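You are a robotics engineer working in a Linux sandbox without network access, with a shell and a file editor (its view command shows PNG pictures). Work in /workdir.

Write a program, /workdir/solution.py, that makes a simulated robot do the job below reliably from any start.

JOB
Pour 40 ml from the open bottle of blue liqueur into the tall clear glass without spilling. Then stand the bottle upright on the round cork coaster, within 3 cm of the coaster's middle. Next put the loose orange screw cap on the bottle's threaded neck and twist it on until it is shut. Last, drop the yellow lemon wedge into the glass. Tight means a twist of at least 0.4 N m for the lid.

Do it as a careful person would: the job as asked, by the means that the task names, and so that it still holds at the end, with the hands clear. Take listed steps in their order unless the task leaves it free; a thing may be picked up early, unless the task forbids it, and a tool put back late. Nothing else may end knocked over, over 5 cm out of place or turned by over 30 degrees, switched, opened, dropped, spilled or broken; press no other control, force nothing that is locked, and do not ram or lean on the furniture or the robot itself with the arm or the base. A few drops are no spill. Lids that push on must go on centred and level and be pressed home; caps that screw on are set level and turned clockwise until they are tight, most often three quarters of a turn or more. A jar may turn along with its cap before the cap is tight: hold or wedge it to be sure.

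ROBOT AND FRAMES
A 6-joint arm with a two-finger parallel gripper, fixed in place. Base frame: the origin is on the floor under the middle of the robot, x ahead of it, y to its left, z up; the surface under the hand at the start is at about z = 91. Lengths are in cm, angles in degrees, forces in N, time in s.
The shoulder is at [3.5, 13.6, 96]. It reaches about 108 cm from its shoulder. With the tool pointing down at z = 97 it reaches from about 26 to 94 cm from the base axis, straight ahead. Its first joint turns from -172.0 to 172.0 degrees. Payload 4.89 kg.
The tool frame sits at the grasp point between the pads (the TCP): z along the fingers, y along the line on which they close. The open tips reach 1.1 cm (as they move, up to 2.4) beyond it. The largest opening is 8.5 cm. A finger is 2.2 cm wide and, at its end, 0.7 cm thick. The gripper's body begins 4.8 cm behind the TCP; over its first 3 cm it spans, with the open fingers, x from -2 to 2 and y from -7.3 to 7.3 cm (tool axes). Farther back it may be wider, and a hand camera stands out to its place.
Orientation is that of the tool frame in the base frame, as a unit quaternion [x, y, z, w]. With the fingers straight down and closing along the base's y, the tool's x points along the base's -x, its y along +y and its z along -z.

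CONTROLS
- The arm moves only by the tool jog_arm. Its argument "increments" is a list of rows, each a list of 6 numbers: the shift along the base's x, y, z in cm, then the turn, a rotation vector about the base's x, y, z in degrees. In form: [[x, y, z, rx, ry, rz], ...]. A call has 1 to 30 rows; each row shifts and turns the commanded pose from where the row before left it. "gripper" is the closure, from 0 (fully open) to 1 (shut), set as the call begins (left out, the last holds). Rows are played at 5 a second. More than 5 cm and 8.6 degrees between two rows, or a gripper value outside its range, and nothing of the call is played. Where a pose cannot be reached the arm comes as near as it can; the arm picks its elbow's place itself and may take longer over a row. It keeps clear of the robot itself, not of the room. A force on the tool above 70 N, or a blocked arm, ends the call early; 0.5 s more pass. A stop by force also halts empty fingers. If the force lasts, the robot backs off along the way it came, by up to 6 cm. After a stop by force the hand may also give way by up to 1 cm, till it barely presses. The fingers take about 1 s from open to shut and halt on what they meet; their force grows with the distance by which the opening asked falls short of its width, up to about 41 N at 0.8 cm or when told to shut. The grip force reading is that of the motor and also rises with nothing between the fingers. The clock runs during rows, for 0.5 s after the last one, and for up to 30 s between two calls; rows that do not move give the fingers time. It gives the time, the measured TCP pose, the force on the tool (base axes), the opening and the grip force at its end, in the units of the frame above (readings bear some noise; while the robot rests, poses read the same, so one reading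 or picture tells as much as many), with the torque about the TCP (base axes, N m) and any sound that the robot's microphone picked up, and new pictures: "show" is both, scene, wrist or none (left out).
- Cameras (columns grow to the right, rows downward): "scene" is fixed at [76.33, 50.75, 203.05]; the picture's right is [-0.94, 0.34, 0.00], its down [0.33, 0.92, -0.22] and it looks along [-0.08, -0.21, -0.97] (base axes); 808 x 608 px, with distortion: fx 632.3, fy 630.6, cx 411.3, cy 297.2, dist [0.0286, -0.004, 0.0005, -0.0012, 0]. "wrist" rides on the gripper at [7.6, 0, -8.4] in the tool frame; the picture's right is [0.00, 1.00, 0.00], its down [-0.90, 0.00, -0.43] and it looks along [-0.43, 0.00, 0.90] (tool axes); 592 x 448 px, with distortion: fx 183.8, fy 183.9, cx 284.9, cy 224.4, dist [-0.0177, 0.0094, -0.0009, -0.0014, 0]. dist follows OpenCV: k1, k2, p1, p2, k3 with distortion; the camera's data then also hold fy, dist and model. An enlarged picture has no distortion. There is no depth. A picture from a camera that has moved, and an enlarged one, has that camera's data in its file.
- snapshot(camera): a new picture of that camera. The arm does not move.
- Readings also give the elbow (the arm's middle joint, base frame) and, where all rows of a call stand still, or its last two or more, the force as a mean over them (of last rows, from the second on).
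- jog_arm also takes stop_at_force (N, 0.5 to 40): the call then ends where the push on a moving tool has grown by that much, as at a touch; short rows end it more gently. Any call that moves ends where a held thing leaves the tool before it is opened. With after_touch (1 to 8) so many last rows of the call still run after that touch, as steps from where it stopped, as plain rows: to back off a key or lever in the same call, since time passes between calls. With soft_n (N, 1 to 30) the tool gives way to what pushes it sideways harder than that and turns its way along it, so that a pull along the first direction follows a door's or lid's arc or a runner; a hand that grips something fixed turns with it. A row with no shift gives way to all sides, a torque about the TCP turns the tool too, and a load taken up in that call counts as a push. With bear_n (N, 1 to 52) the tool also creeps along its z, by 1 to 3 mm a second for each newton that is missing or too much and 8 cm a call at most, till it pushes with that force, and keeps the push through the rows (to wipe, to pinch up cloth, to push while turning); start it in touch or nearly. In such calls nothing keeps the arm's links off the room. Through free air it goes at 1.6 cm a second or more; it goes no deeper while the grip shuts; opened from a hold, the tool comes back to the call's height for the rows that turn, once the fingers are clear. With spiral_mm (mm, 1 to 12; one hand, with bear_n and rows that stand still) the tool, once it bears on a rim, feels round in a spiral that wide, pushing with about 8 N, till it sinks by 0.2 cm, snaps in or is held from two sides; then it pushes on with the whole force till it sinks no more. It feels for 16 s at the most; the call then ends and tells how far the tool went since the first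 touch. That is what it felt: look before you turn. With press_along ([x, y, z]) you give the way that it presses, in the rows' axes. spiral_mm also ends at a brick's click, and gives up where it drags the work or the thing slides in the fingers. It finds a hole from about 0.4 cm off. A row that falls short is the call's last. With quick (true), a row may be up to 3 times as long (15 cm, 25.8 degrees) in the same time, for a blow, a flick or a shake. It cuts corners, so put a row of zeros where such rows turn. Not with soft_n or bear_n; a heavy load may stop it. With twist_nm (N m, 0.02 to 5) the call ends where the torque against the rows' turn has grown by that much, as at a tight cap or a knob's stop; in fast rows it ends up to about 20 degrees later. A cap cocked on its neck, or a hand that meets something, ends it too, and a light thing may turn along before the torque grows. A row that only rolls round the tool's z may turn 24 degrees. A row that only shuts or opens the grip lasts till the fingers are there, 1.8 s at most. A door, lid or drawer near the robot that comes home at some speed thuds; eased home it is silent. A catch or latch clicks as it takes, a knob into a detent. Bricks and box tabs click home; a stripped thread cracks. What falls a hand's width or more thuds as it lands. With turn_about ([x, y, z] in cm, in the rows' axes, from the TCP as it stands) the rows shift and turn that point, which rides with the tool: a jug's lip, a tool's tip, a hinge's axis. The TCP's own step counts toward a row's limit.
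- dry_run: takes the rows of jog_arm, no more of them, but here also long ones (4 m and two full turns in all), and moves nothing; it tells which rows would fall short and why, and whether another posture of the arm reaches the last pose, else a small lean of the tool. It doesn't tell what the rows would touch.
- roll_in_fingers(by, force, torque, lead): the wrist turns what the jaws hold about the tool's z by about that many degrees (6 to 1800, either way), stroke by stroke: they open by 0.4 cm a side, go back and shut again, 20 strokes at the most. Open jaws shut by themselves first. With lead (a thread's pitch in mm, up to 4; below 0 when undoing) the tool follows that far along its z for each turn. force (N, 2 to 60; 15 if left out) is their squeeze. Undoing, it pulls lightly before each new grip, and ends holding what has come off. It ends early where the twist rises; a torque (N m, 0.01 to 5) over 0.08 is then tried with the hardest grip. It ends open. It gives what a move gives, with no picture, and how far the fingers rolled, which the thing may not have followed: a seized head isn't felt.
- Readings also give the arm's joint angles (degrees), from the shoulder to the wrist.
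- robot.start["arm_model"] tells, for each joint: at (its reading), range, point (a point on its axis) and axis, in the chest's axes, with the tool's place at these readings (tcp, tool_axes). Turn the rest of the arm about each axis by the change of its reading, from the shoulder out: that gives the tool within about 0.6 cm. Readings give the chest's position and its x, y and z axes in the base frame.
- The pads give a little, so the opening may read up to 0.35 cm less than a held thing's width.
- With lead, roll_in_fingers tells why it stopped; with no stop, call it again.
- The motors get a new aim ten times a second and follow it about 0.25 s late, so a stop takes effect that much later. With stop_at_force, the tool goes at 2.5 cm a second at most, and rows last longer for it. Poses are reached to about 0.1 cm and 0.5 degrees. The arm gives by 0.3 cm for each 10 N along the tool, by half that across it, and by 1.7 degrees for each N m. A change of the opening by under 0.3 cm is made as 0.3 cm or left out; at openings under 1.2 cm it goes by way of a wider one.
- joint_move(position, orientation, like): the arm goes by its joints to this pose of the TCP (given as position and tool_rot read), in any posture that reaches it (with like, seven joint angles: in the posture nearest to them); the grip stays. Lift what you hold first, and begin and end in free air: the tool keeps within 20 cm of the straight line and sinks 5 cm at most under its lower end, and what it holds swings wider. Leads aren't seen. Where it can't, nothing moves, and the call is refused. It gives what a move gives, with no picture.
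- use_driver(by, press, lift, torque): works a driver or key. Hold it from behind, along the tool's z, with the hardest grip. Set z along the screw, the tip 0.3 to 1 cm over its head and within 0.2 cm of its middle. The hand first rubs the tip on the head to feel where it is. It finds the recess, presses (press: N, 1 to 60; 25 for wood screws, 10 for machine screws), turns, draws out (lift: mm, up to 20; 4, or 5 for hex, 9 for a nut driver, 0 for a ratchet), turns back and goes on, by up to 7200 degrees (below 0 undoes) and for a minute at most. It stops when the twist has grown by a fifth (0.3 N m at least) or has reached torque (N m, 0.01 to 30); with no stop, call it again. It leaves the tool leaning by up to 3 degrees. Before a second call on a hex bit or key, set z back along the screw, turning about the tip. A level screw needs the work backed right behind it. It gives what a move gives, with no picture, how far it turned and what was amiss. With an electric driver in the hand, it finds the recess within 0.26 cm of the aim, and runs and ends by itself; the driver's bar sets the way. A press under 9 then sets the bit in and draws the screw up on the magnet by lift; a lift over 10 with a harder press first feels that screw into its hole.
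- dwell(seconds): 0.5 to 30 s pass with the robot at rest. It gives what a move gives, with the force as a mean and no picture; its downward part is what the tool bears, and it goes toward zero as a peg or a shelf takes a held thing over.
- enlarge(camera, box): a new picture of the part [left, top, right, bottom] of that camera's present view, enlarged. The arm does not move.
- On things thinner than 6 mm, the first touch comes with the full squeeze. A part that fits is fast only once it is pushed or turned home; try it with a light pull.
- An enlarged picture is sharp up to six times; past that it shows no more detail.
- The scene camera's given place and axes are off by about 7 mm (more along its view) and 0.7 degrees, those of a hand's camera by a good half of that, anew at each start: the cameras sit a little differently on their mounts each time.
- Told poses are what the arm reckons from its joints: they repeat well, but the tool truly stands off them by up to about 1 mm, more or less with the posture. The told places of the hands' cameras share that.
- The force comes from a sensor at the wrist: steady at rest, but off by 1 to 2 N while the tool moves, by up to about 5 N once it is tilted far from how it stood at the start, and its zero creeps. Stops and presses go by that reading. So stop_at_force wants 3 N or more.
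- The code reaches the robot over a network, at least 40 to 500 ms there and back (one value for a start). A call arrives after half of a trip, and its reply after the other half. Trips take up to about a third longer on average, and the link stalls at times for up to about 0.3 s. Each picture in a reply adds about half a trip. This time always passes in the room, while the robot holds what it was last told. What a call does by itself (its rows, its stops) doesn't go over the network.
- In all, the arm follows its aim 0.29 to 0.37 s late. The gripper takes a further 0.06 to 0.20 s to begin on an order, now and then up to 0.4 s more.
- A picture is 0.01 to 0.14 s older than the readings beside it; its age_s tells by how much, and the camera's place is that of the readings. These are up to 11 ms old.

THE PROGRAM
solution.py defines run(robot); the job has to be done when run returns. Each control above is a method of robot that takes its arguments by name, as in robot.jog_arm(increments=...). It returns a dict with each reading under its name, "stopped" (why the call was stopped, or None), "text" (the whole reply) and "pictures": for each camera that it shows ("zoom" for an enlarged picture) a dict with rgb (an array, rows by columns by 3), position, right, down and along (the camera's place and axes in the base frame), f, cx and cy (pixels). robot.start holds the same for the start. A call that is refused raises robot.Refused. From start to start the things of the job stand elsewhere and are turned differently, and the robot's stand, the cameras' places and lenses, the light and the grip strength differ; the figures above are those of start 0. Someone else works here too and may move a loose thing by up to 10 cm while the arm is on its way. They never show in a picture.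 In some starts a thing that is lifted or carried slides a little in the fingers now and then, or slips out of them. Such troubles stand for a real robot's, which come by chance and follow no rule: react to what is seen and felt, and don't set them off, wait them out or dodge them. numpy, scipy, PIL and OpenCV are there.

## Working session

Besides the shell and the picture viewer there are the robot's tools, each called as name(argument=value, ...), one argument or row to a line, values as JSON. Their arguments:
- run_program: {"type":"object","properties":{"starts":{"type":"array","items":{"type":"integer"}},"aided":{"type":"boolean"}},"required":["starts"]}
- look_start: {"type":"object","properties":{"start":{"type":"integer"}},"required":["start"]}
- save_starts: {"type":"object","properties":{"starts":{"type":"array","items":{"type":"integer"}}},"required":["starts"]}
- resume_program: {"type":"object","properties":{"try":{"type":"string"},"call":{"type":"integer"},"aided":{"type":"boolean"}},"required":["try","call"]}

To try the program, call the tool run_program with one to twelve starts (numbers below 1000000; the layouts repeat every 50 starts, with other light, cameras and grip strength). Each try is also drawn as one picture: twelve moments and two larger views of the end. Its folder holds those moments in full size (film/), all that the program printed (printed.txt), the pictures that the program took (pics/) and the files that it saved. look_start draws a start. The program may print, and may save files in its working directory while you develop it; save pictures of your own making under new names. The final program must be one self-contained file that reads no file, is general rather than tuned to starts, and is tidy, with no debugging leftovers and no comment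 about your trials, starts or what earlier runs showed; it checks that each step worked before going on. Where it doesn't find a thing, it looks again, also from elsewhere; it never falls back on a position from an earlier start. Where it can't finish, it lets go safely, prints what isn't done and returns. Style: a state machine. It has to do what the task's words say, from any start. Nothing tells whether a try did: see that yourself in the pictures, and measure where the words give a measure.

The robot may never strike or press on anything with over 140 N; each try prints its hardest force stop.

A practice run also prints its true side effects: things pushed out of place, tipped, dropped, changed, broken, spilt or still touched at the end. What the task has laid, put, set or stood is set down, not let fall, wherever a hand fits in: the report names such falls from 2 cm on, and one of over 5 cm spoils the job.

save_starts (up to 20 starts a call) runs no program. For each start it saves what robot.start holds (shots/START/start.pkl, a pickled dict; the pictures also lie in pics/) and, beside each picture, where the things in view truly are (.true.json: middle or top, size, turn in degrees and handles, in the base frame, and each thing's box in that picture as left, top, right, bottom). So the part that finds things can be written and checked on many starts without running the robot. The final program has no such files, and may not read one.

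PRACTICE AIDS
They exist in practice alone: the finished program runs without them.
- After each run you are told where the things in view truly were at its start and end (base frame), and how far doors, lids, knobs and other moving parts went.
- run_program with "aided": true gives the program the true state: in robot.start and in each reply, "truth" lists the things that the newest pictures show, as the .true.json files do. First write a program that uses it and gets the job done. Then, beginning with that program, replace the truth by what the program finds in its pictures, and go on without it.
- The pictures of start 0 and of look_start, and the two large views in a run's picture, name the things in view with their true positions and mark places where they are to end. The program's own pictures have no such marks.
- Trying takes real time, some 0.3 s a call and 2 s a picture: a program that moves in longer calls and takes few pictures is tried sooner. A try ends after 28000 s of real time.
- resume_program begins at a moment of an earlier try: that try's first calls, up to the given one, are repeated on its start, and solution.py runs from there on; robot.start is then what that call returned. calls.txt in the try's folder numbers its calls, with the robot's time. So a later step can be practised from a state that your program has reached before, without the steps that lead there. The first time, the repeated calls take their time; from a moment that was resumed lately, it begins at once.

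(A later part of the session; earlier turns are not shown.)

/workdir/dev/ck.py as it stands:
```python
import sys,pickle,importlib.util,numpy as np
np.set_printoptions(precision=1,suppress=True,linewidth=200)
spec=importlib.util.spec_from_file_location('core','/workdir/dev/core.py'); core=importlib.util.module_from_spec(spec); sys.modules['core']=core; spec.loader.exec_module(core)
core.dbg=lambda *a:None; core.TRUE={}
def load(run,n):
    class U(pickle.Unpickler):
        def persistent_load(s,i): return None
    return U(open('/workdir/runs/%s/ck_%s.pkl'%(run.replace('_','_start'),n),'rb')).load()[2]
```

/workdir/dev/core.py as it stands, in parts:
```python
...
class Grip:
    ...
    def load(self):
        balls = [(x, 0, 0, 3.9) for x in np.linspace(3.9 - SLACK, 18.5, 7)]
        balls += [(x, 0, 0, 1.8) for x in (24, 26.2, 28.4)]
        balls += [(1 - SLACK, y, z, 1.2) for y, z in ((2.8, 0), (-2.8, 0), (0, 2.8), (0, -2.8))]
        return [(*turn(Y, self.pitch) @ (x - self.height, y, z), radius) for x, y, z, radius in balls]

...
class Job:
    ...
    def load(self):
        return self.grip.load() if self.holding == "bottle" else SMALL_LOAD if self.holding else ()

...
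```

```bash
cd /workdir/dev; cat src/e_job.py
```

```text
# ---------------------------------------------------------------- the job

HEIGHTS = {"bottle": BOTTLE_HEIGHT, "glass": GLASS_HEIGHT, "coaster": 0.4, "cap": 1.2, "lemon": 0.3, "lime": 0.3}
HELD_GAPS = {"bottle": (6.7, 7.8), "cap": (3.1, 3.7), "lemon": (1.5, 5.0)}
WORK_AREA = [BASE[:2] + reach * heading(azimuth)[:2] for reach in (58, 86) for azimuth in (12, -12, 36, 60)]
STEPS = {"poured": "pour the measure", "stood": "stand the bottle on the coaster", "capped": "put the cap on",
         "tight": "twist the cap tight", "garnished": "drop the lemon wedge into the glass"}
MOST_VISITS = {"line_up": 40, "dose": 24, "recover": 16, "seek": 3}  # and 10 for any other state
AFTER_TROUBLE = {"give_up": "let_go", "let_go": None}  # and "recover" after any other state


class Job:
    """A state machine: each state is a method that returns the name of the next one."""

    def __init__(self, robot):
        self.arm = Arm(robot)
        self.scene, self.hand = Camera(self.arm, "scene"), Camera(self.arm, "wrist")
        self.room = Room(self.scene.first.place)
        self.room.note_arm(self.arm.joints, OPEN)
        self.seen = {}  # where the fixed camera last saw each thing that stands on the counter
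        self.missing = set()  # the things that have to be found before the job can go on
        self.lengthwise = 0.0  # azimuth of the lemon wedge
        self.base = 0.0  # height of the bottle's foot above the counter
        self.calibrated, self.done = False, set()
        self.holding, self.origin, self.taken = None, None, None  # the held thing, its spot, and the joints at it
        self.grip, self.pour = None, None
        self.poured, self.doses = 0.0, []
        self.cap, self.lean = None, 0  # the cap's foot in the tool frame, and the lean of the fingers on it
        self.edges = None  # how the hand camera saw the cap when it was taken
        self.wedge = None  # the wedge's middle and length in the tool frame
        self.failed = []  # the hand's axes in pinches that did not lift the wedge
        self.crowded = False  # whether the wedge has to be laid elsewhere, where the hand has room round it

    def run(self, state):
        visits = Counter()
        while state:
            visits[state] += 1
            if visits[state] > MOST_VISITS.get(state, 10):
                state = "give_up"
            try:
                state = self.step(state)
            except (Trouble, self.arm.robot.Refused) as trouble:
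                print(f"{state}: {trouble}")
                dbg("TROUBLE", trouble)
                state = AFTER_TROUBLE.get(state, "recover")
        undone = [words for step, words in STEPS.items() if step not in self.done]
        if self.poured > 1.15 * MEASURE:
            undone.insert(0, "keep to the measure")
        print("Not done: " + "; ".join(undone) if undone else "All done.")

    def step(self, state):
        return getattr(self, state)()

    def next_state(self):
        if self.missing:
            return "seek"
        if not self.calibrated:
            return "calibrate"
        if "stood" not in self.done:
            if norm(self.room.spots["coaster"] - BASE[:2]) > PALM_REACH:
                return "draw_coaster"
            if self.crowded:
                return "shift_lemon" if self.holding else "take_lemon"
            if self.holding != "bottle":
                return "take_bottle"
            return "stand_bottle" if "poured" in self.done else "aim"
        if "capped" not in self.done:
            return "set_cap" if self.holding else "take_cap"
        if "tight" not in self.done:
            return "tighten_cap"
        if "garnished" not in self.done:
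            return "take_lemon" if not self.holding else "shift_lemon" if self.crowded else "drop_lemon"
        return None

    # ------------------------------------------------------------ looking

    def find(self, view, name, spot, half):
        if name == "bottle":
            return find_bottle(view, spot, half, self.base)
        if name == "glass":
            return find_glass(view, spot, half, empty=half > 15 and not self.poured)
        covered = [(self.room.spots["bottle"], BOTTLE_RADIUS + 0.3, 31)] if "bottle" in self.room.spots else []
        if self.poured:
            covered.append((self.room.spots["glass"], RIM_RADIUS, 6))
        if "stood" in self.done:
            covered.append((self.room.spots["coaster"], COASTER_RADIUS + 0.7, COASTER_HEIGHT))
        found = find_low_things(view, spot, half + POSTS[name][0][0] + 1, HEIGHTS[name], covered)
        spot, lengthwise = found.get(name, (None, 0))
        if name == "lemon" and spot is not None:
            self.lengthwise = lengthwise
        return spot

    def top(self, name):
        return at(self.room.spots[name], HEIGHTS[name] + self.base * (name == "bottle"))

    def hides(self, point, radius):
        return self.room.hidden(self.arm.joints, self.arm.gap, self.load(), point, radius) > 1.5

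    def note(self, name, spot):
        self.seen[name] = spot
        self.missing.discard(name)
        self.room.put(name, spot)

    def watch(self):
        """Look at all that stands on the counter; returns the names of the things that have been moved."""
        view, moved = self.scene.snapshot(), []
        for name, before in self.seen.items():
            if not self.hides(self.top(name), POSTS[name][-1][0]):
                spot = self.find(view, name, before, 12)
                if spot is not None and norm(spot - before) > 1.2:
                    dbg("moved", name, before, spot, TRUE.get(name, {}).get("centre"))
                    self.note(name, spot)
                    moved.append(name)
        return moved

    def search(self, name):
        """Find a thing anew: where it was and then all over, with the fixed camera and then from the hand."""
        dbg("search", name)
        self.missing.add(name)
        last = [self.room.spots[name]] if name in self.room.spots else []
        for camera, spot in itertools.product((self.scene, self.hand), last + WORK_AREA):
            point = at(spot, HEIGHTS[name])
            if camera is self.hand and self.holding == "bottle":
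                self.put_back()
                raise Trouble(f"the {name} has to be looked for with a free hand")
            if camera is self.hand:
                self.travel(plan_overview(self.room, point), OVERHAND)
            elif self.hides(point, 12):
                self.stand_aside(point, 12)
            found = self.find(camera.close_up(point, 22), name, spot, 17)
            if found is not None:
                dbg("found", name, found, TRUE.get(name, {}).get("centre"))
                return self.note(name, found)
        raise Trouble(f"the {name} is nowhere to be seen")

    def look_at_cap(self):
        return self.hand.close_up(self.arm.place + self.arm.axes @ self.cap + UP, 3.5)

    def cap_edges(self, view, slide):
        """The edges of the held cap, had it slid so far along the fingers."""
        return edge_misses(view, self.arm.place + self.arm.axes @ (self.cap + (0, 0, slide)))

    def follow_cap(self):
        """Follow a slide of the held cap along the fingers; tells whether it still sits well."""
        view = self.look_at_cap()
        dbg("cap change", self.cap_edges(view, 0.0) - self.edges)
        if abs(self.cap_edges(view, 0.0) - self.edges)[1] < 0.13:
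            return True
        misfit, slide = min((norm(self.cap_edges(view, slide) - self.edges), slide) for slide in np.arange(-7, 8) / 10)
        dbg("cap slide", slide, misfit)
        self.cap[2] += slide
        return misfit < 0.17 and 2.2 < self.cap[2] < 3.6

    def find_capped(self):
        """The axis of the capped bottle, from the hand above it."""
        spot, top = self.room.spots["bottle"], COASTER_HEIGHT + CAPPED_HEIGHT
        view = self.hand.close_up(at(spot, top - 1), 4.5)
        spot = fit_round(view, spot, CAP_RADIUS, top - CAP_HEIGHT, top, (1.2, 0.6, 0.3))[0]
        dbg("capped", spot, TRUE.get("cap", {}).get("centre"), TRUE.get("bottle", {}).get("tilt"))
        if spot is None:
            raise Trouble("the cap is not on the bottle")
        self.room.put("bottle", spot)
        return spot

    # ------------------------------------------------------------ moving

    def load(self):
        return self.grip.load() if self.holding == "bottle" else SMALL_LOAD if self.holding else ()

    def go(self, joints, straight=False):
        corners = [self.arm.joints, joints]
        if not straight:
            corners = self.room.route(*corners, self.arm.gap, self.load(), self.holding == "bottle")
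        self.arm.follow(corners, 3.2 if self.holding or straight else 4.4)
        self.check_hold()

    def travel(self, pose, posture, straight=False):
        joints = joints_for(*pose, posture)
        if joints is None:
            raise Trouble("a pose is out of reach")
        self.go(joints, straight)

    def stand_aside(self, point, radius):
        self.go(self.room.aside(self.arm.joints, self.arm.gap, self.load(), point, radius))

    def holds(self, name):
        return HELD_GAPS[name][0] < self.arm.gap < HELD_GAPS[name][1]

    def check_hold(self):
        if self.holding and not self.holds(self.holding):
            raise Trouble(f"the {self.holding} is not in the fingers")

    def descend(self, *poses):
        for pose in poses[:-1]:
            self.arm.line(*pose)
        self.arm.line(*poses[-1], speed=1.0, stop_at_force=8)
        if self.arm.stopped:
            raise Trouble("the fingers came down on something")

    def take(self, name, lift, speed=1.2):
        """Lift the thing that the fingers have shut on."""
        self.holding, self.origin, self.taken = name, self.room.spots.pop(name), self.arm.joints
        self.seen.pop(name, None)
        self.check_hold()
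        self.arm.line(self.arm.place + lift * UP, speed=speed)
        self.check_hold()

    def put_back(self):
        """Carry the held thing back to where it was taken, and set it down."""
        place, axes, _ = skeleton(self.taken)
        rise = 11 if self.holding == "bottle" else 4
        self.travel((place + rise * UP, axes), np.sign(self.taken[4]))
        self.set_down(rise + 1)

    def set_down(self, depth):
        """Lower the held thing onto its spot, and draw the hand back."""
        arm = self.arm
        arm.touch(-depth * UP, 6)
        arm.open_to(min(arm.gap + 2.5, OPEN))
        self.note(self.holding, self.origin)
        self.holding = None
        arm.line(arm.place - 7.5 * arm.axes[:, 2], speed=1.5)

    def tilt(self):
        return np.degrees(np.arccos(np.clip((self.arm.axes @ turn(Y, self.grip.pitch))[2, 0], -1, 1)))

    def tip(self, tilt, back):
        self.arm.glide(*zip(*[self.pour.pose(angle, back) for angle in np.linspace(self.tilt(), tilt, 12)]), 3.2)

    def right_bottle(self):
        """Draw the bottle back from the glass and bring it upright."""
        if self.tilt() > READY + 3:
            self.tip(READY, 0)
        self.grip.pitch = self.grip.upright_pitch
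        back = plan_righting(self.room, self.pour)
        self.arm.line(*self.pour.pose(self.tilt(), back))
        self.tip(0, back)
        self.pour = None

    def clear_hand(self):
        """Take the hand off what it touches; returns the name of a thing that has slipped from the fingers."""
        arm = self.arm
        arm.rest(0.5)
        arm.unload()
        lost = self.holding if self.holding and not self.holds(self.holding) else None
        if lost == "bottle" and arm.gap > 2 * MOUTH_RADIUS and not self.pour:
            arm.touch(-8 * UP, 6)
        if lost:
            self.holding, self.pour = None, None
            arm.open_to(OPEN if lost == "bottle" else 5.5)
            self.room.put(lost, arm.place if arm.place[2] > COUNTER + 20 else self.origin)
        if self.pour:
            self.right_bottle()
        if not self.holding and self.room.clearance(arm.joints, arm.gap)[0] < 1.5:
            arm.line(arm.place - 7 * arm.axes[:, 2], speed=1.5)
        return lost

    # ------------------------------------------------------------ states

    def survey(self):
        view, middle = self.scene.first, np.mean(WORK_AREA, 0)
        for name in HEIGHTS:
            spot = self.find(view, name, middle, 58)
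            if spot is not None:
                self.note(name, spot)
        self.room.edges = counter_edges(view, WORK_AREA)
        self.missing = set(HEIGHTS) - set(self.seen) - {"lime"}
        return self.next_state()

    def seek(self):
        for name in sorted(self.missing):
            self.search(name)
        return self.next_state()

    def calibrate(self):
        """Correct the hand camera's mount on the coaster, and then the fixed camera's."""
        places, azimuth = plan_calibration(self.room)
        self.travel((places[0], downward(azimuth)), OVERHAND)
        spot, sightings = self.room.spots["coaster"], []
        for pair, roll in ((0, 0), (1, 0), (1, 180), (0, 180)):
            if pair and roll:
                self.arm.jog([[0, 0, 0, 0, 0, -20]] * 9)
            if sightings:
                self.arm.line(places[pair], downward(azimuth - roll))
            view = self.hand.close_up(self.top("coaster"), COASTER_RADIUS + 3.5)
            centre, points = fit_round(view, spot, COASTER_RADIUS, 0.0, COASTER_HEIGHT, (3.0, 1.2, 0.8))
            if centre is None:
                self.search("coaster")
                return "calibrate"
            sightings.append((view, points, pair))
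        self.hand.mount, spot, miss = fit_hand_mount(sightings, spot)
        dbg("mount", self.hand.mount, spot, miss, TRUE.get("coaster", {}).get("centre"))
        before = self.seen["coaster"]
        self.search("coaster")
        if miss > 0.06 or norm(self.seen["coaster"] - before) > 1.2:
            return "calibrate"
        view = self.scene.first
        self.scene.mount = fit_scene_mount(view, at(self.seen["coaster"], HEIGHTS["coaster"]), spot)
        for name, seen in self.seen.items():
            point = at(seen, HEIGHTS[name])
            self.note(name, view.landing(view.rays(point), point[2], self.scene.mount))
        self.room.put("coaster", spot)
        self.calibrated, self.crowded = True, bottle_would_block_lemon(self.room, self.lengthwise)
        return self.next_state()

    def draw_coaster(self):
        """Slide the coaster a little nearer, so that the palm will reach the cap."""
        if self.holding:
            self.put_back()
        arm, ((behind, axes), drawn) = self.arm, plan_drawing(self.room)
        arm.open_to(4.0)
        self.travel((behind + 4 * UP, axes), OVERHAND)
        arm.line(behind + 1.5 * UP, axes)
        if coaster_edge_shows(self.hand.close_up(self.top("coaster"), 9), self.room.spots["coaster"], behind):
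            self.descend((behind, axes))
            arm.line(*drawn, speed=0.4, stop_at_force=10)
        arm.line(behind + 4 * UP, speed=1.5)
        self.search("coaster")
        dbg("drawn", self.room.spots["coaster"], TRUE.get("coaster", {}).get("centre"))
        self.crowded = bottle_would_block_lemon(self.room, self.lengthwise)
        return self.next_state()

    def take_bottle(self):
        arm, spot = self.arm, self.room.spots["bottle"]
        self.grip, azimuth = plan_bottle_grip(self.room, self.base)
        arm.open_to(OPEN)
        self.travel(self.grip.approach(spot, azimuth, self.base)[0], SIDEWAYS)
        if self.watch():
            return "take_bottle"
        spot = find_neck(self.hand.close_up(self.top("bottle") - 2 * UP, 5), spot, self.base)
        dbg("collar", spot, TRUE.get("bottle", {}).get("centre"))
        if spot is None:
            self.search("bottle")
            return "take_bottle"
        self.room.put("bottle", spot)
        look, short, around = self.grip.approach(spot, azimuth, self.base)
        for pose, speed in ((short, 3.0), (around, 1.2)):
            arm.line(*pose, speed=speed)
            arm.rest(0.5)
            if "bottle" in self.watch():
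                arm.line(*short, speed=1.5)
                arm.line(*look)
                return "take_bottle"
        arm.open_to(0)
        gripped = bottle_pattern(self.hand.snapshot(), arm.place, arm.axes)
        self.take("bottle", 8, speed=0.8)
        likeness = np.corrcoef(gripped, bottle_pattern(self.hand.snapshot(), arm.place, arm.axes))[0, 1]
        dbg("likeness", likeness)
        if likeness < 0.8:
            print("The bottle has slid in the fingers: taking it afresh.")
            self.set_down(9)
        return self.next_state()

    def aim(self):
        self.pour = None
        pour = plan_pour(self.room, self.grip)
        self.travel(pour.pose(0, Pour.BACK), SIDEWAYS)
        if self.watch():
            return "aim"
        self.pour = pour
        self.tip(READY, Pour.BACK)
        return "line_up"

    def line_up(self):
        """Bring the mouth over the glass, as the fixed camera sees the two."""
        arm, pour, grip = self.arm, self.pour, self.grip
        arm.line(*pour.ready())
        self.check_hold()
        axes = arm.axes @ turn(Y, grip.pitch)
        reach = (COLLAR_FOOT + COLLAR_TOP) / 2 - grip.height
        collar = arm.place + reach * axes[:, 0]
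        view = self.scene.close_up((collar + self.top("glass")) / 2, 10)
        glass = self.find(view, "glass", pour.glass, 3)
        shifts = np.arange(-6, 3, 0.1)[:, None, None] * axes[:, 0] + np.arange(-3.5, 3.5, 0.1)[:, None] * axes[:, 2]
        shift = find_collar(view, collar, axes, shifts)
        dbg("line up", glass, TRUE.get("glass", {}).get("centre"), None if shift is None else shift @ axes)
        if glass is None or shift is None:
            self.right_bottle()
            self.search("glass")
            return "aim"
        along, _, beyond = shift @ axes
        grip.height -= along
        grip.pitch -= np.degrees(np.arctan2(beyond, reach))
        moved = norm(glass - pour.glass)
        pour.glass = glass
        self.note("glass", glass)
        if grip.height > SHOULDER:
            self.right_bottle()
            self.put_back()
            return "take_bottle"
        return "line_up" if max(moved, norm(shift)) > 1.0 else "dose"

    def dose(self):
        """Pour part of what is missing, by the clock, and then read the level."""
        arm, pour = self.arm, self.pour
        brim, portion = fit_brim(self.doses) + self.poured / ML_PER_DEGREE, 0.9 + 0.44 * (MEASURE - self.poured)
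        self.tip(brim + (portion / (2.5 * FLOW)) ** (2 / 3), 0)
        began, tilt = arm.time, self.tilt()
        waits = abs(outflow(tilt - brim, 2.3 + 0.2 * np.arange(9)) - portion).argmin()
        places, axes = map(np.array, zip(*[pour.pose(tilt - back) for back in (0, 1.5, 4, 8, 13, 17, 20, 22)]))
        arm.jog([*[STILL] * waits, *np.hstack([np.diff(places, axis=0), turn_between(axes[:-1], axes[1:])])])
        seconds = arm.time - began - 0.2
        arm.line(*pour.ready(Pour.BACK))
        self.check_hold()
        volume = gauge(self.hand.close_up(at(pour.glass, 2.5), 4.0), pour.glass)
        dbg("DOSE %.2f %.2f %.1f past %.2f wanted %.1f predicted %.1f got %.1f" % (tilt, seconds, volume, tilt - brim, portion, outflow(tilt - brim, seconds), volume - self.poured))
        self.doses.append((tilt, seconds, self.poured, volume))
        self.poured = volume
        stalled = len(self.doses) > 5 and volume < self.doses[-6][2] + 2
        if volume < MEASURE - (3.0 if stalled else 2.0):
            return "give_up" if stalled else "line_up"
        self.done.add("poured")
        print(f"The glass holds {volume:.1f} ml.")
        self.right_bottle()
        return "stand_bottle"

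    def stand_bottle(self):
        arm, spot = self.arm, self.room.spots["coaster"]
        azimuth = cheapest(hold_options(self.room, spot, COASTER_HEIGHT, self.grip), "the coaster is out of reach")
        rise = 3.5 + SLACK
        self.travel(self.grip.pose(spot, azimuth, rise), SIDEWAYS)
        view = self.scene.close_up(self.top("coaster"), 9)
        coaster = fit_round(view, spot, COASTER_RADIUS, 0.0, COASTER_HEIGHT, (1.0, 0.7))[0]
        dbg("coaster", coaster, TRUE.get("coaster", {}).get("centre"))
        if coaster is None or norm(coaster - spot) > 0.6:
            self.search("coaster")
            if norm(self.seen["coaster"] - spot) > 0.6:
                return self.next_state()
            self.travel(self.grip.pose(spot, azimuth, rise), SIDEWAYS)
        if not arm.touch(-(rise + 1.5) * UP, 6):
            raise Trouble("the bottle did not come to rest")
        arm.open_to(OPEN)
        self.holding, self.base = None, COASTER_HEIGHT
        self.note("bottle", spot)
        arm.line(arm.place - 7.5 * heading(azimuth), speed=1.5)
        arm.line(*self.grip.approach(spot, azimuth, self.base)[0])
        spot = find_neck(self.hand.close_up(self.top("bottle") - 2 * UP, 5), spot, self.base)
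        dbg("collar", spot, TRUE.get("bottle", {}).get("centre"))
        if spot is None:
            raise Trouble("the bottle does not stand where it was put")
        self.note("bottle", spot)
        if norm(spot - self.room.spots["coaster"]) < COASTER_RADIUS - BOTTLE_RADIUS:
            self.done.add("stood")
            del self.seen["coaster"]
        return self.next_state()

    def take_cap(self):
        arm = self.arm
        self.watch()
        posture, azimuth, self.lean = plan_cap_grip(self.room)
        axes = downward(azimuth, self.lean)
        arm.open_to(5.5)
        self.travel(pinch_poses(self.room.spots["cap"], axes, 5.5, 0.5)[0], posture)
        view = self.hand.close_up(self.top("cap"), 4.5)
        spot = fit_round(view, self.room.spots["cap"], CAP_RADIUS, 0, CAP_HEIGHT, (1.2, 0.6, 0.3))[0]
        dbg("cap", spot, TRUE.get("cap", {}).get("centre"))
        if spot is None:
            self.search("cap")
            return "take_cap"
        self.room.put("cap", spot)
        look, pinch = pinch_poses(spot, axes, 5.5, 0.5)
        self.descend(look, pinch)
        self.cap = (at(spot, 0) - arm.place) @ arm.axes * (1, 0, 1)
        arm.open_to(0)
        self.edges = self.cap_edges(self.look_at_cap(), 0.0)
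        dbg("edges", self.edges)
        if (abs(self.edges) > (0.6, 0.25)).any():
            arm.open_to(5.5)
            arm.line(*look, speed=1.5)
            return "take_cap"
        self.take("cap", 7)
        return "set_cap"

    def set_cap(self):
        arm = self.arm
        _, azimuth, stroke = plan_screwing(self.room, self.lean, self.cap)
        axes = downward(azimuth, self.lean)
        mouth = self.top("bottle")
        self.travel(cap_pose(mouth, self.cap, axes, HOVER), OVERHAND)
        if not self.follow_cap():
            self.put_back()
            return "take_cap"
        spot = find_neck(self.hand.close_up(mouth - UP, 5), mouth[:2], self.base)
        dbg("collar", spot, TRUE.get("bottle", {}).get("centre"))
        if spot is None:
            self.search("bottle")
            return "set_cap"
        self.room.put("bottle", spot)
        if norm(spot - self.room.spots["coaster"]) > 2.8:
            self.done.discard("stood")
            self.base = 0.0
            self.put_back()
            self.search("coaster")
            return "take_bottle"
        arm.settle(*cap_pose(spot, self.cap, axes, 0.8))
        arm.touch(-3.5 * UP, 5, 0.3)
        dbg("sunk", self.top("bottle") - arm.place - arm.axes @ self.cap, self.lean, stroke)
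        rows = [STILL] * 3 + [[0, 0, 0, 0, 0, -8]] * (stroke // 8)
        while rows:
            arm.jog(rows[:30], bear_n=15, twist_nm=0.15, turn_about=(arm.axes @ self.cap).tolist(),
                    press_along=[0, 0, -1])
            rows = [] if arm.stopped else rows[30:]
        sunk = self.top("bottle") - arm.place - arm.axes @ self.cap
        dbg("sunk", sunk)
        arm.unload()
        if sunk[2] < 1.4:
            arm.line(arm.place + (3 + sunk[2]) * UP, speed=1.0)
            self.put_back()
            return "take_cap"
        arm.open_to(OPEN)
        self.holding = None
        self.done.add("capped")
        del self.seen["bottle"]
        return "tighten_cap"

    def tighten_cap(self):
        """Turn the cap with the palm, pressing so hard that the bottle holds until the cap is tight."""
        arm = self.arm
        azimuth, above = plan_palm(self.room)
        self.go(above, straight=norm(arm.place - self.top("bottle")) < 5)
        spot = self.find_capped()
        self.travel(palm_pose(spot, azimuth, 0.6), OVERHAND, straight=True)
        arm.settle(*palm_pose(spot, azimuth, 0.6))
        zero, twists = arm.torque[2], [0.0]
        if not arm.touch(-1.3 * UP, 6):
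            raise Trouble("the palm did not meet the cap")
        arm.jog([STILL] * 10, bear_n=45)
        arm.rest(0.5)
        while arm.joints[5] < 140 and min(twists[-2:]) < TIGHT + 0.04 and sum(twist > 0.3 for twist in twists) < 5:
            give = (arm.force - PALM_PUSH * UP) * (0.012, 0.012, 0.009)
            arm.jog([[*give, 0, 0, 0]] * 4 + [[0, 0, 0, 0, 0, -3.0]] * (9 if max(twists) < 0.1 else 5))
            twists.append(arm.torque[2] - zero)
            if arm.stopped or twists[-1] < max(twists) - 0.15 or norm(arm.place - palm_pose(spot, 0)[0]) > 0.9:
                break
        proud = arm.place[2] - palm_pose(spot, 0)[0][2]
        dbg("twists", np.array(twists), "proud", proud)
        arm.unload()
        self.go(np.r_[above[:5], arm.joints[5]], straight=True)
        if norm(self.find_capped() - self.room.spots["coaster"]) > 3.0:
            raise Trouble("the bottle has crept off the coaster")
        if sum(twist > TIGHT for twist in twists) >= 2 and abs(proud) < 0.35:
            self.done.add("tight")
            print(f"The cap is tight at {max(twists):.2f} N m.")
            self.go(raised(arm.joints, COUNTER + 40, 10), straight=True)
        return self.next_state()

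    def take_lemon(self):
        arm = self.arm
        self.watch()
        before, planned = self.room.spots["lemon"], self.lengthwise
        posture, axes, gap = cheapest(lemon_grips(self.room, planned, self.failed), "no way to take the lemon wedge")
        arm.open_to(gap)
        self.travel(pinch_poses(before, axes, gap, 0.2)[0], posture)
        spot = self.find(self.hand.close_up(self.top("lemon"), 5), "lemon", before, 3)
        dbg("lemon", spot, self.lengthwise, TRUE.get("lemon", {}).get("centre"), TRUE.get("lemon", {}).get("yaw"), "lean", np.degrees(np.arccos(min(1, -axes[2, 2]))))
        if spot is None:
            self.search("lemon")
            spot = self.room.spots["lemon"]
            self.travel(pinch_poses(before, axes, gap, 0.2)[0], posture)
        self.room.put("lemon", spot)
        if norm(spot - before) > 1.5 or abs((self.lengthwise - planned + 90) % 180 - 90) > 12:
            return "take_lemon"
        self.descend(*pinch_poses(spot, axes, gap, 0.05))
        middle = (at(spot, WEDGE_HEIGHT / 2) - arm.place) @ arm.axes * (1, 0, 1)
        self.wedge = middle, heading(self.lengthwise) @ arm.axes
        self.failed.append(axes)
        arm.open_to(PINCH)
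        self.take("lemon", 6)
        self.failed.pop()
        self.crowded |= gap == ASKEW
        return self.next_state()

    def shift_lemon(self):
        self.crowded = False
        self.origin, self.taken = plan_laying(self.room, skeleton(self.taken)[1])
        self.put_back()
        return self.next_state()

    def drop_lemon(self):
        arm, before = self.arm, self.room.spots["glass"]
        posture, place, axes = plan_drop(self.room, *self.wedge)
        self.travel((place + 5 * UP, axes), posture)
        arm.line(place, axes, speed=1.5)
        glass = self.find(self.scene.close_up(self.top("glass"), 9), "glass", before, 0.8)
        dbg("glass", glass, TRUE.get("glass", {}).get("centre"))
        if glass is None:
            arm.line(place + 5 * UP, axes)
            self.search("glass")
            if norm(self.room.spots["glass"] - before) > 0.6:
                return "drop_lemon"
            self.travel((place + 5 * UP, axes), posture)
            arm.line(place, axes, speed=1.5)
        self.check_hold()
        arm.open_to(min(arm.gap + 2.5, OPEN))
        self.holding = None
        arm.line(place + 5 * UP)
        self.stand_aside(at(before, 3), 12)
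        if holds_wedge(self.scene.close_up(at(before, 3), 9), before):
            self.done.add("garnished")
        else:
            self.search("lemon")
        return self.next_state()

    def recover(self):
        """Find out what the hand still holds and where things are, and go on."""
        lost = self.clear_hand()
        if lost:
            self.search(lost)
        self.watch()
        return self.next_state()

    def give_up(self):
        self.clear_hand()
        if self.holding:
            self.put_back()

    def let_go(self):
        self.clear_hand()
        if self.holding:
            self.set_down(self.arm.place[2] - COUNTER)


def run(robot):
    Job(robot).run("survey")
```

```bash
cd /workdir/dev; P=../runs/077_start270/pics; python - <<'E'
import cv2,numpy as np
P='/workdir/runs/077_start270/pics/'
ims=[]
for n in ['000_scene','020_scene','024_scene','027_scene','035_scene','103_scene','150_scene']:
    im=cv2.imread(P+n+'.png')[180:460,400:680]
    im=cv2.resize(im,None,fx=1.6,fy=1.6,interpolation=cv2.INTER_CUBIC)
    cv2.putText(im,n,(5,20),0,0.6,(0,255,0),1)
    ims.append(im)
ims.append(np.zeros_like(ims[0]))
cv2.imwrite('m.jpg',np.vstack([np.hstack(ims[:4]),np.hstack(ims[4:])]))
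E
```

```text
(no output)
```

View /workdir/dev/m.jpg

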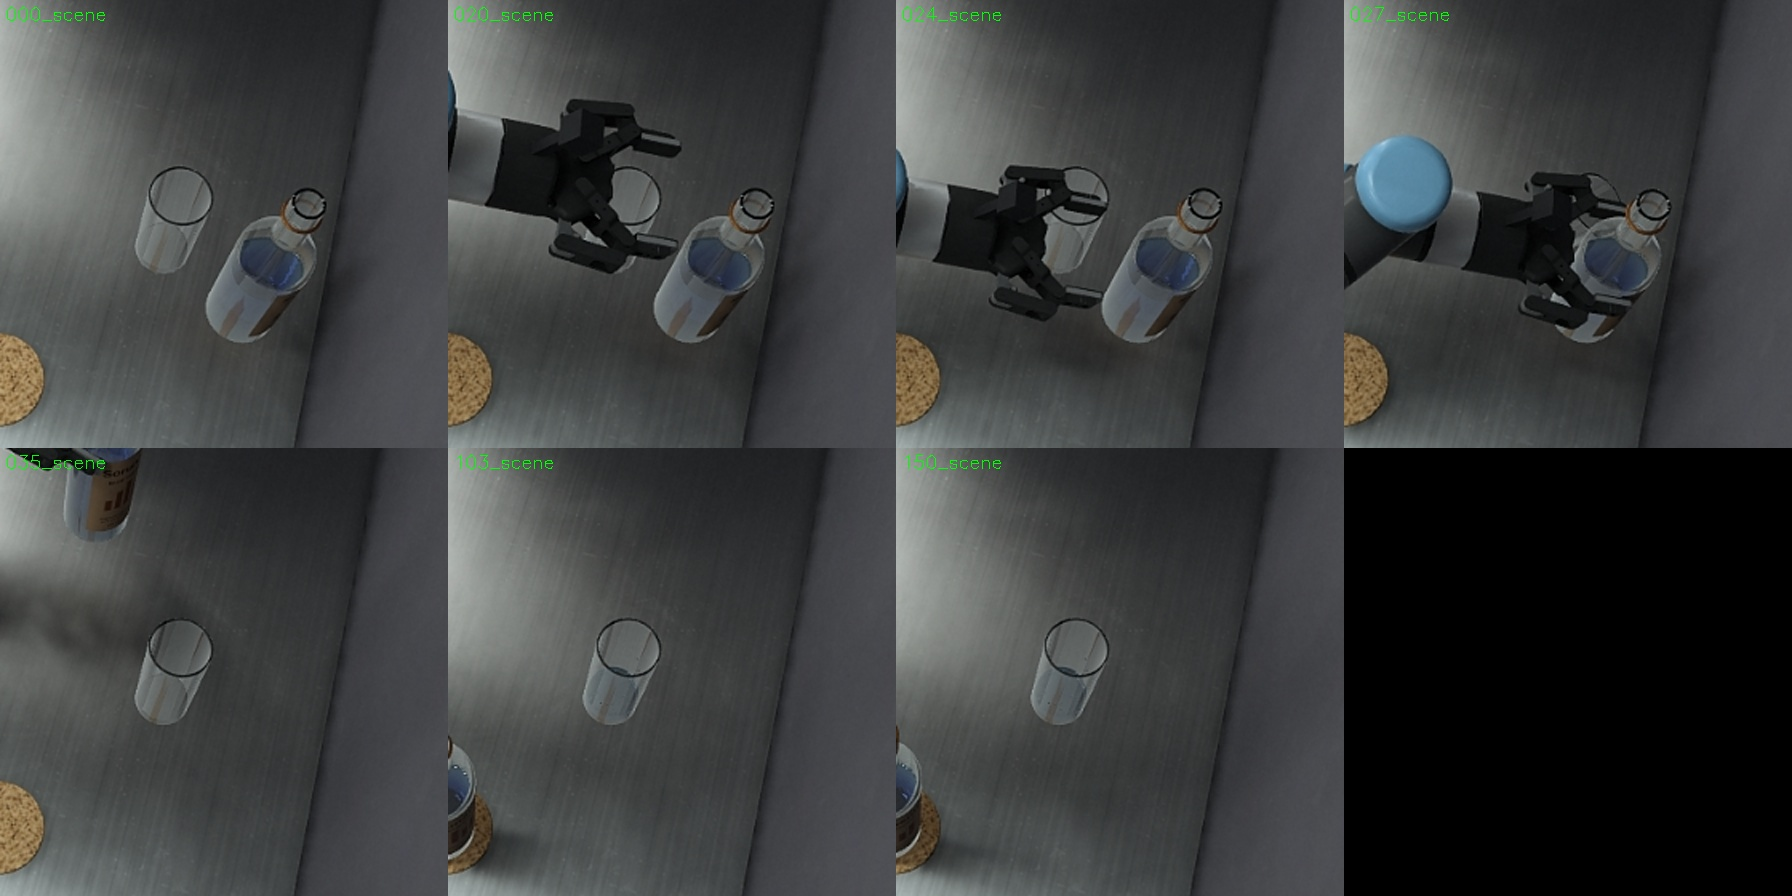

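```bash
cd /workdir/dev; python - <<'E'
import cv2,numpy as np,json
P='/workdir/runs/077_start270/pics/'
ims=[]
for n in ['000_scene','024_scene','027_scene']:
    im=cv2.imread(P+n+'.png')[260:410,440:620]
    im=np.clip(im*1.6,0,255).astype('uint8')
    im=cv2.resize(im,None,fx=3.3,fy=3.3,interpolation=cv2.INTER_CUBIC)
    cv2.putText(im,n,(5,20),0,0.6,(0,255,0),1)
    ims.append(im)
top=np.hstack(ims)
w=[cv2.imread(P+n+'.png') for n in ['029_wrist','032_wrist']]
w.append(cv2.resize(cv2.imread('/workdir/runs/077_start270/film/02_39s.png'),(598,448)))
bot=np.hstack(w)
cv2.imwrite('m.jpg',np.vstack([top,bot[:,:top.shape[1]]]))
for n in ['021_zoom','029_wrist','032_wrist']:
    print(n,json.load(open(P+n+'.json')))
E
ls ../runs/077_start270/film
```

```text
021_zoom {'position': [74.36, 35.04, 129.27], 'right': [0.8202, -0.5721, -0.0032], 'down': [-0.3509, -0.4985, -0.7927], 'along': [0.4519, 0.6513, -0.6096], 'f': 780.2, 'cx': 297.1, 'cy': 241.5, 'age_s': 0.029}
029_wrist {'position': [79.01, 41.17, 116.74], 'right': [0.8233, -0.5677, -0.0046], 'down': [-0.3508, -0.5023, -0.7903], 'along': [0.4463, 0.6522, -0.6127], 'f': 183.8, 'cx': 284.9, 'cy': 224.4, 'fy': 183.9, 'dist': [-0.0177, 0.0094, -0.0009, -0.0014, 0], 'model': 'radial', 'age_s': 0.024}
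032_wrist {'position': [78.98, 41.21, 124.44], 'right': [0.8237, -0.567, 0.0029], 'down': [-0.3418, -0.5006, -0.7953], 'along': [0.4524, 0.6541, -0.6062], 'f': 183.8, 'cx': 284.9, 'cy': 224.4, 'fy': 183.9, 'dist': [-0.0177, 0.0094, -0.0009, -0.0014, 0], 'model': 'radial', 'age_s': 0.041}
00_0s.png
01_18s.png
02_39s.png
03_51s.png
04_71s.png
05_94s.png
06_112s.png
07_144s.png
08_164s.png
09_196s.png
10_251s.png
11_288s.png
```

View /workdir/dev/m.jpg

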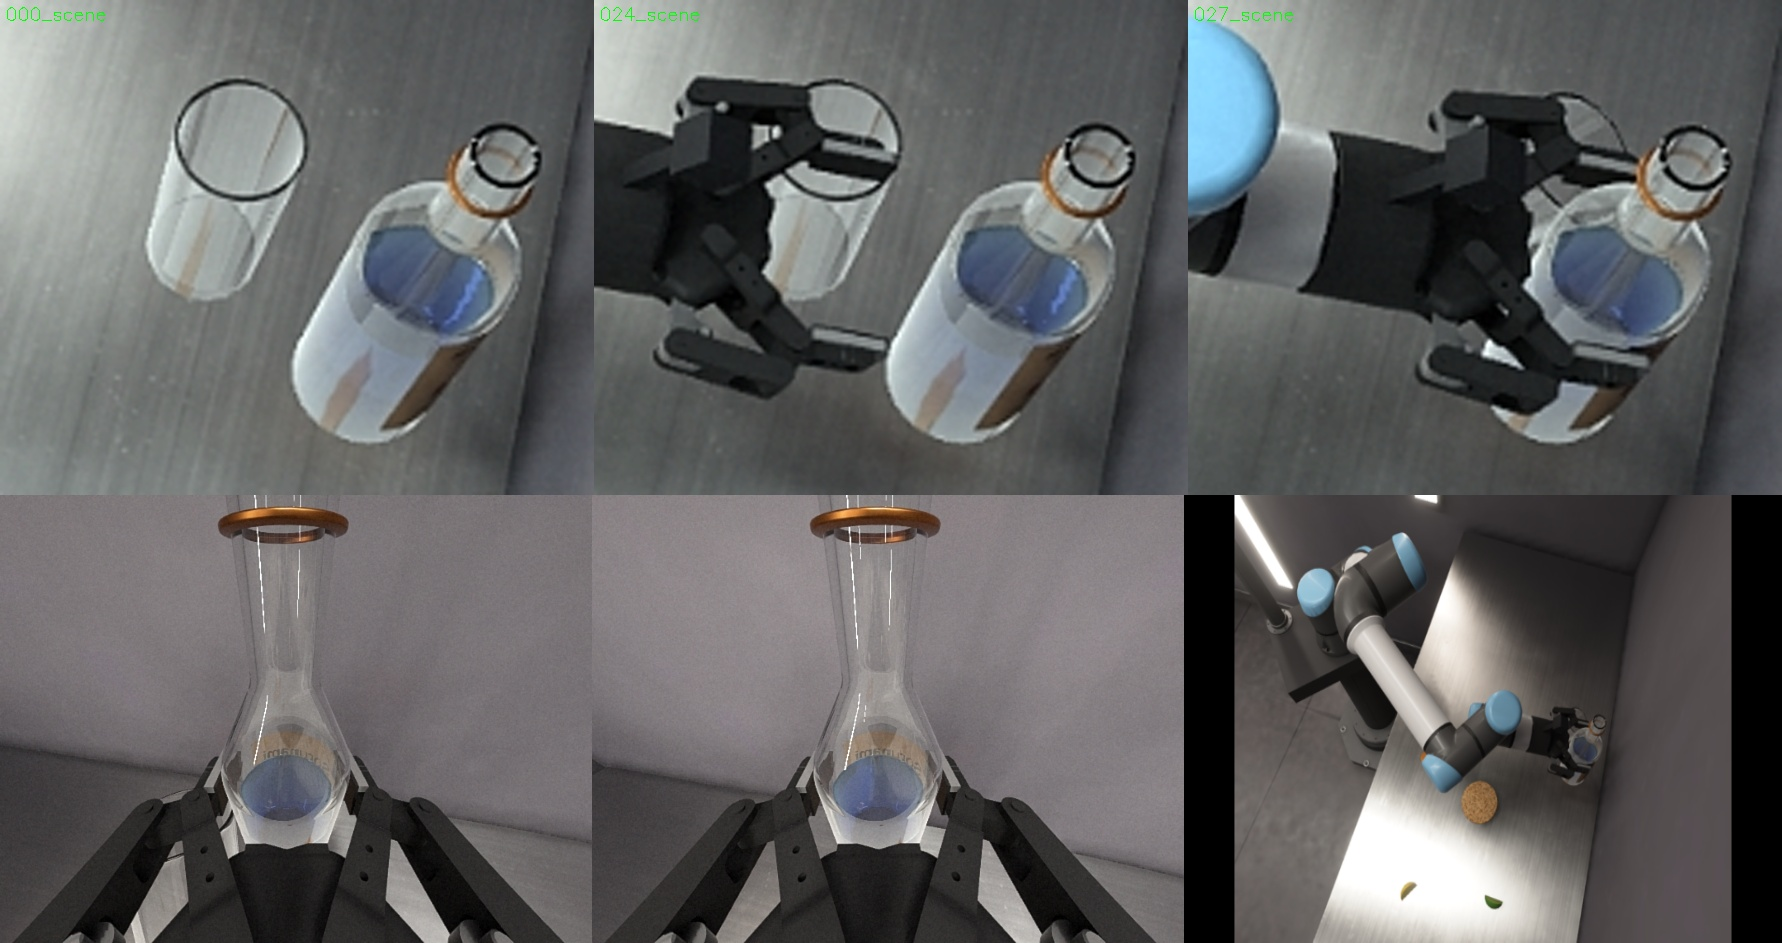

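```bash
cd /workdir/dev; cat sim.py; cat build.sh; cat final.py
```

```text
"""kinematic dry run of the whole state machine: python sim.py first last [shake]"""
import sys,json,glob,time,io,contextlib
from ck import *
from core import *
from multiprocessing import Pool
SH={'blue curacao bottle':'bottle','tall glass':'glass','coaster':'coaster','lemon wedge':'lemon','lid':'cap','lime wedge':'lime'}
class Refused(Exception): pass
class Dummy:
    def __getattr__(s,n): return s
    def __call__(s,*a,**k): return s
def one(arg):
    L,seed=arg; rng=np.random.default_rng(1000*L+abs(seed))
    start=pickle.load(open('/workdir/shots/%d/start.pkl'%L,'rb')); start.pop('truth',None)
    class R: pass
    R.start=start; R.Refused=Refused
    job=Job(R); arm=job.arm; log=[]; W=dict(CACHE[L]['spots']); lw=[CACHE[L]['lw']]; job.room.edges=CACHE[L]['edges']; st={'gap':9,'past':0,'n':0,'t':0,'flips':0}
    if seed>0:
        while True:
            k=rng.choice(['bottle','glass','coaster','lemon','cap']); p=W[k]+rng.uniform(4,10)*heading(rng.uniform(0,360))[:2]
            if all(norm(p-v)>POSTS[k][0][0]+POSTS[n][0][0]+1 for n,v in W.items() if n!=k) and norm(p-BASE[:2])<100: break
        W[k]=p; log.append('moved %s %s'%(k,p))
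    def jog(rows,gripper=None,turn_about=None,**o):
        arm.stopped=False; st['n']+=1; arm.time+=0.2*len(rows)+0.8
        if gripper is not None:
            arm.gap=OPEN*(1-gripper)
            if arm.gap<1.4: arm.gap={'take_bottle':7.3,'take_cap':3.4,'take_lemon':1.8}[st['state']]
        if 'bear_n' in o and turn_about is not None and not st.get('sunk'): arm.place=arm.place-1.6*UP; st['sunk']=1
        for r in np.array(rows,float):
            T=turn(r[3:],1); place=arm.place+r[:3]
            if turn_about is not None: place=place+turn_about-T@turn_about; turn_about=T@turn_about
            axes=T@arm.axes; q=joints_for(place,axes,np.sign(arm.joints[4]))
            if q is None or abs(q-arm.joints).max()>45:
                if st['state']!='calibrate' or q is None: log.append('SHORT %s %s'%(st['state'],arm.joints.round())); return
            arm.place,arm.axes,arm.joints=place,axes,q
            skip={'take_bottle':['bottle'],'stand_bottle':['bottle','coaster'],'take_cap':['cap'],'set_cap':['bottle'],'tighten_cap':['bottle'],'take_lemon':['lemon'],'shift_lemon':['lemon'],'draw_coaster':['coaster']}.get(st['state'],[])
            if st['state'] in('dose','line_up','aim','drop_lemon'): skip=['glass']
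            if 'tight' in job.done and st['state']=='tighten_cap': skip=[]
            if st['state'] in('take_lemon','shift_lemon') and 'stood' in job.done: skip=['lemon']
            g,past=job.room.clearance(q,arm.gap,job.load() if job.holding=='bottle' and arm.place[2]>job.grip.height+SLACK+93 else (),skip)
            c,rad=job.room.balls(q,arm.gap,job.load()); c=c[0]
            for n in('glass','bottle'):
                if n in job.room.spots and n not in skip:
                    for pr,ph in POSTS[n]:
                        b,a=norm(c[:,:2]-W[n],axis=1)-pr,c[:,2]-COUNTER-ph; g=(np.where((a>0)&(b>0),np.hypot(a,b),np.maximum(a,b))-rad).min()
                        if g<st['gap']: st['gap'],st['where']=g,st['state']+':'+n
            st['past']=max(st['past'],past[0])
        arm.force=np.array([0,0,-10.5 if job.holding=='bottle' else 60 if st['state']=='tighten_cap' else 0])
        if st['state']=='tighten_cap' and len(rows)==13: arm.torque=np.array([0,0,.6])
    def touch(shift,force,speed=0):
        jog([[*(shift*{6.5:4.4/6.5,9.0:8/9,12.0:11/12,3.5:0.3,1.3:0.45}.get(round(norm(shift),1),0.8)),0,0,0]]); return True
    def drive(q): arm.joints=q; arm.place,arm.axes,_=skeleton(q); st['flips']+=1
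    arm.jog,arm.touch,arm.drive=jog,touch,drive
    def rest(s): arm.time+=s; arm.force=np.array([0,0,-10.5 if job.holding else 60 if st['state']=='tighten_cap' else 0])
    arm.rest=rest; arm.unload=lambda:None
    for cam in(job.scene,job.hand): cam.snapshot=cam.close_up=Dummy()
    def find(view,name,spot,half):
        if name=='lemon': job.lengthwise=lw[0]
        return W[name].copy() if name in W and abs(W[name]-spot).max()<half+2 else None
    job.find=find; job.cap_edges=lambda v,s:np.array([s,s]); job.find_capped=lambda:W['bottle']
    def neck(v,s,b):
        if seed<0 and st['state']=='stand_bottle' and not st.get('again'): st['again']=1; return np.array(s[:2])+1.5*heading(rng.uniform(0,360))[:2]
        return np.array(s[:2])
    core.find_neck=neck; core.fit_round=lambda v,s,*a:(s,None); core.find_collar=lambda *a:np.zeros(3)
    core.fit_hand_mount=lambda s,spot:(np.zeros(6),spot,0); core.fit_scene_mount=lambda *a:np.zeros(6); core.counter_edges=lambda *a:CACHE[L]['edges']
    core.bottle_pattern=lambda *a:np.arange(5.)
    core.gauge=lambda *a:job.poured+20; core.holds_wedge=core.coaster_edge_shows=lambda *a:True
    if hasattr(job,'gauge'): job.gauge=Dummy(); job.gauge.read=core.gauge
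    note=job.note
    def noted(name,spot):
        if st['state'] in('stand_bottle','shift_lemon','give_up'):
            if name=='lemon': lw[0]=azimuth_of(arm.axes[:,1])+90
            W[name]=np.array(spot[:2])
        note(name,spot)
    job.note=noted; step=job.step; seq=[]
    def stepped(s):
        st['state']=s; seq.append(s); t=time.process_time()
        if s=='draw_coaster':
            try: P=plan_drawing(job.room)
            except Trouble: log.append('TROUBLE draw'); raise
            d=P[1][0]-P[0][0]; g=W['coaster']+(d*(1-0.9/norm(d)))[:2]; log.append('lean %.0f'%np.degrees(np.arccos(min(1,-P[0][1][2,2])))); log.append('draw %.1f'%norm(g-W['coaster'])); W['coaster']=g
        if s=='aim' and 'grip' not in st: st['grip']=(job.grip.height,job.grip.pitch)
        try: return step(s)
        except Trouble as e: log.append('TROUBLE %s %s'%(s,e)); raise
        finally: st['t']=max(st['t'],time.process_time()-t)
    job.step=stepped
    with contextlib.redirect_stdout(io.StringIO()): job.run('survey')
    ok=len(job.done)==5; odd=not ok or any(l.startswith(('TR','SH')) for l in log) or st['gap']<0.3 or st['past']>8
    return ok,odd,'%d/%d %s grip%s gap %.1f %s past %.0f cpu %.0f %s%s'%(L,seed,'ok' if ok else 'FAIL',st.get('grip'),st['gap'],st.get('where'),st['past'],st['t'],'shift ' if 'shift_lemon' in seq else '','; '.join(list(dict.fromkeys(log))[:4]))
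def layout(L):
    import t8; r,q,T=t8.room_of(L); return dict(spots=r.spots,lw=T['lemon wedge']['yaw'],edges=r.edges)
try: CACHE=pickle.load(open('/workdir/dev/layouts.pkl','rb'))
except FileNotFoundError: CACHE=[layout(L) for L in range(50)]; pickle.dump(CACHE,open('/workdir/dev/layouts.pkl','wb'))
if __name__=='__main__':
    jobs=[(L,s) for L in eval(sys.argv[1]) for s in eval(sys.argv[2])] if sys.argv[2]!='-' else eval(sys.argv[1])
    with Pool() as p: res=p.map(one,jobs,1)
    for t in [t for ok,odd,t in sorted(res,key=lambda r:r[0]) if odd or len(sys.argv)>3][:25]: print(t[:200])
    print(sum(r[0] for r in res),'of',len(res))
cd /workdir/dev/src && cat [a-z]_*.py > ../core.py
"""core.py without its dbg lines -> solution.py"""
import re,ast,builtins
s=open('/workdir/dev/core.py').read()
s=''.join(l for l in s.splitlines(True) if not l.lstrip().startswith('dbg('))
s=s.replace('state = self.step(state)','state = getattr(self, state)()').replace('''    def step(self, state):
        return getattr(self, state)()

''','').rstrip()+'\n'
assert 'dbg' not in s and 'TRUE' not in s and 'truth' not in s
tree=ast.parse(s)
names=[n.id for n in ast.walk(tree) if isinstance(n,ast.Name) and isinstance(n.ctx,ast.Load)]+[n.attr for n in ast.walk(tree) if isinstance(n,ast.Attribute) and isinstance(n.ctx,ast.Load)]+[n.value for n in ast.walk(tree) if isinstance(n,ast.Constant) and isinstance(n.value,str)]
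defs=[n.name for n in ast.walk(tree) if isinstance(n,(ast.FunctionDef,ast.ClassDef))]+[n.id for n in ast.walk(tree) if isinstance(n,ast.Name) and isinstance(n.ctx,ast.Store)]+[n.attr for n in ast.walk(tree) if isinstance(n,ast.Attribute) and isinstance(n.ctx,ast.Store)]+[a.asname or a.name for n in ast.walk(tree) if isinstance(n,(ast.Import,ast.ImportFrom)) for a in n.names]
args=[n.arg for n in ast.walk(tree) if isinstance(n,ast.arg)]+['trouble']
print('unused:',sorted(set(defs+args)-set(names)))
print('undefined:',sorted({n.id for n in ast.walk(tree) if isinstance(n,ast.Name)}-set(defs)-set(args)-set(dir(builtins))))
for f in ast.walk(tree):
    if isinstance(f,ast.FunctionDef):
        st={n.id for n in ast.walk(f) if isinstance(n,ast.Name) and isinstance(n.ctx,ast.Store)}|{a.arg for a in f.args.args}; ld={n.id for n in ast.walk(f) if isinstance(n,ast.Name) and isinstance(n.ctx,ast.Load)}
        if st-ld-{'_','self'}: print('unused local',f.name,st-ld-{'_','self'})
print('long:',[i+1 for i,l in enumerate(s.split('\n')) if len(l)>120],'lines',s.count('\n'))
open('/workdir/solution.py','w').write(s)
```

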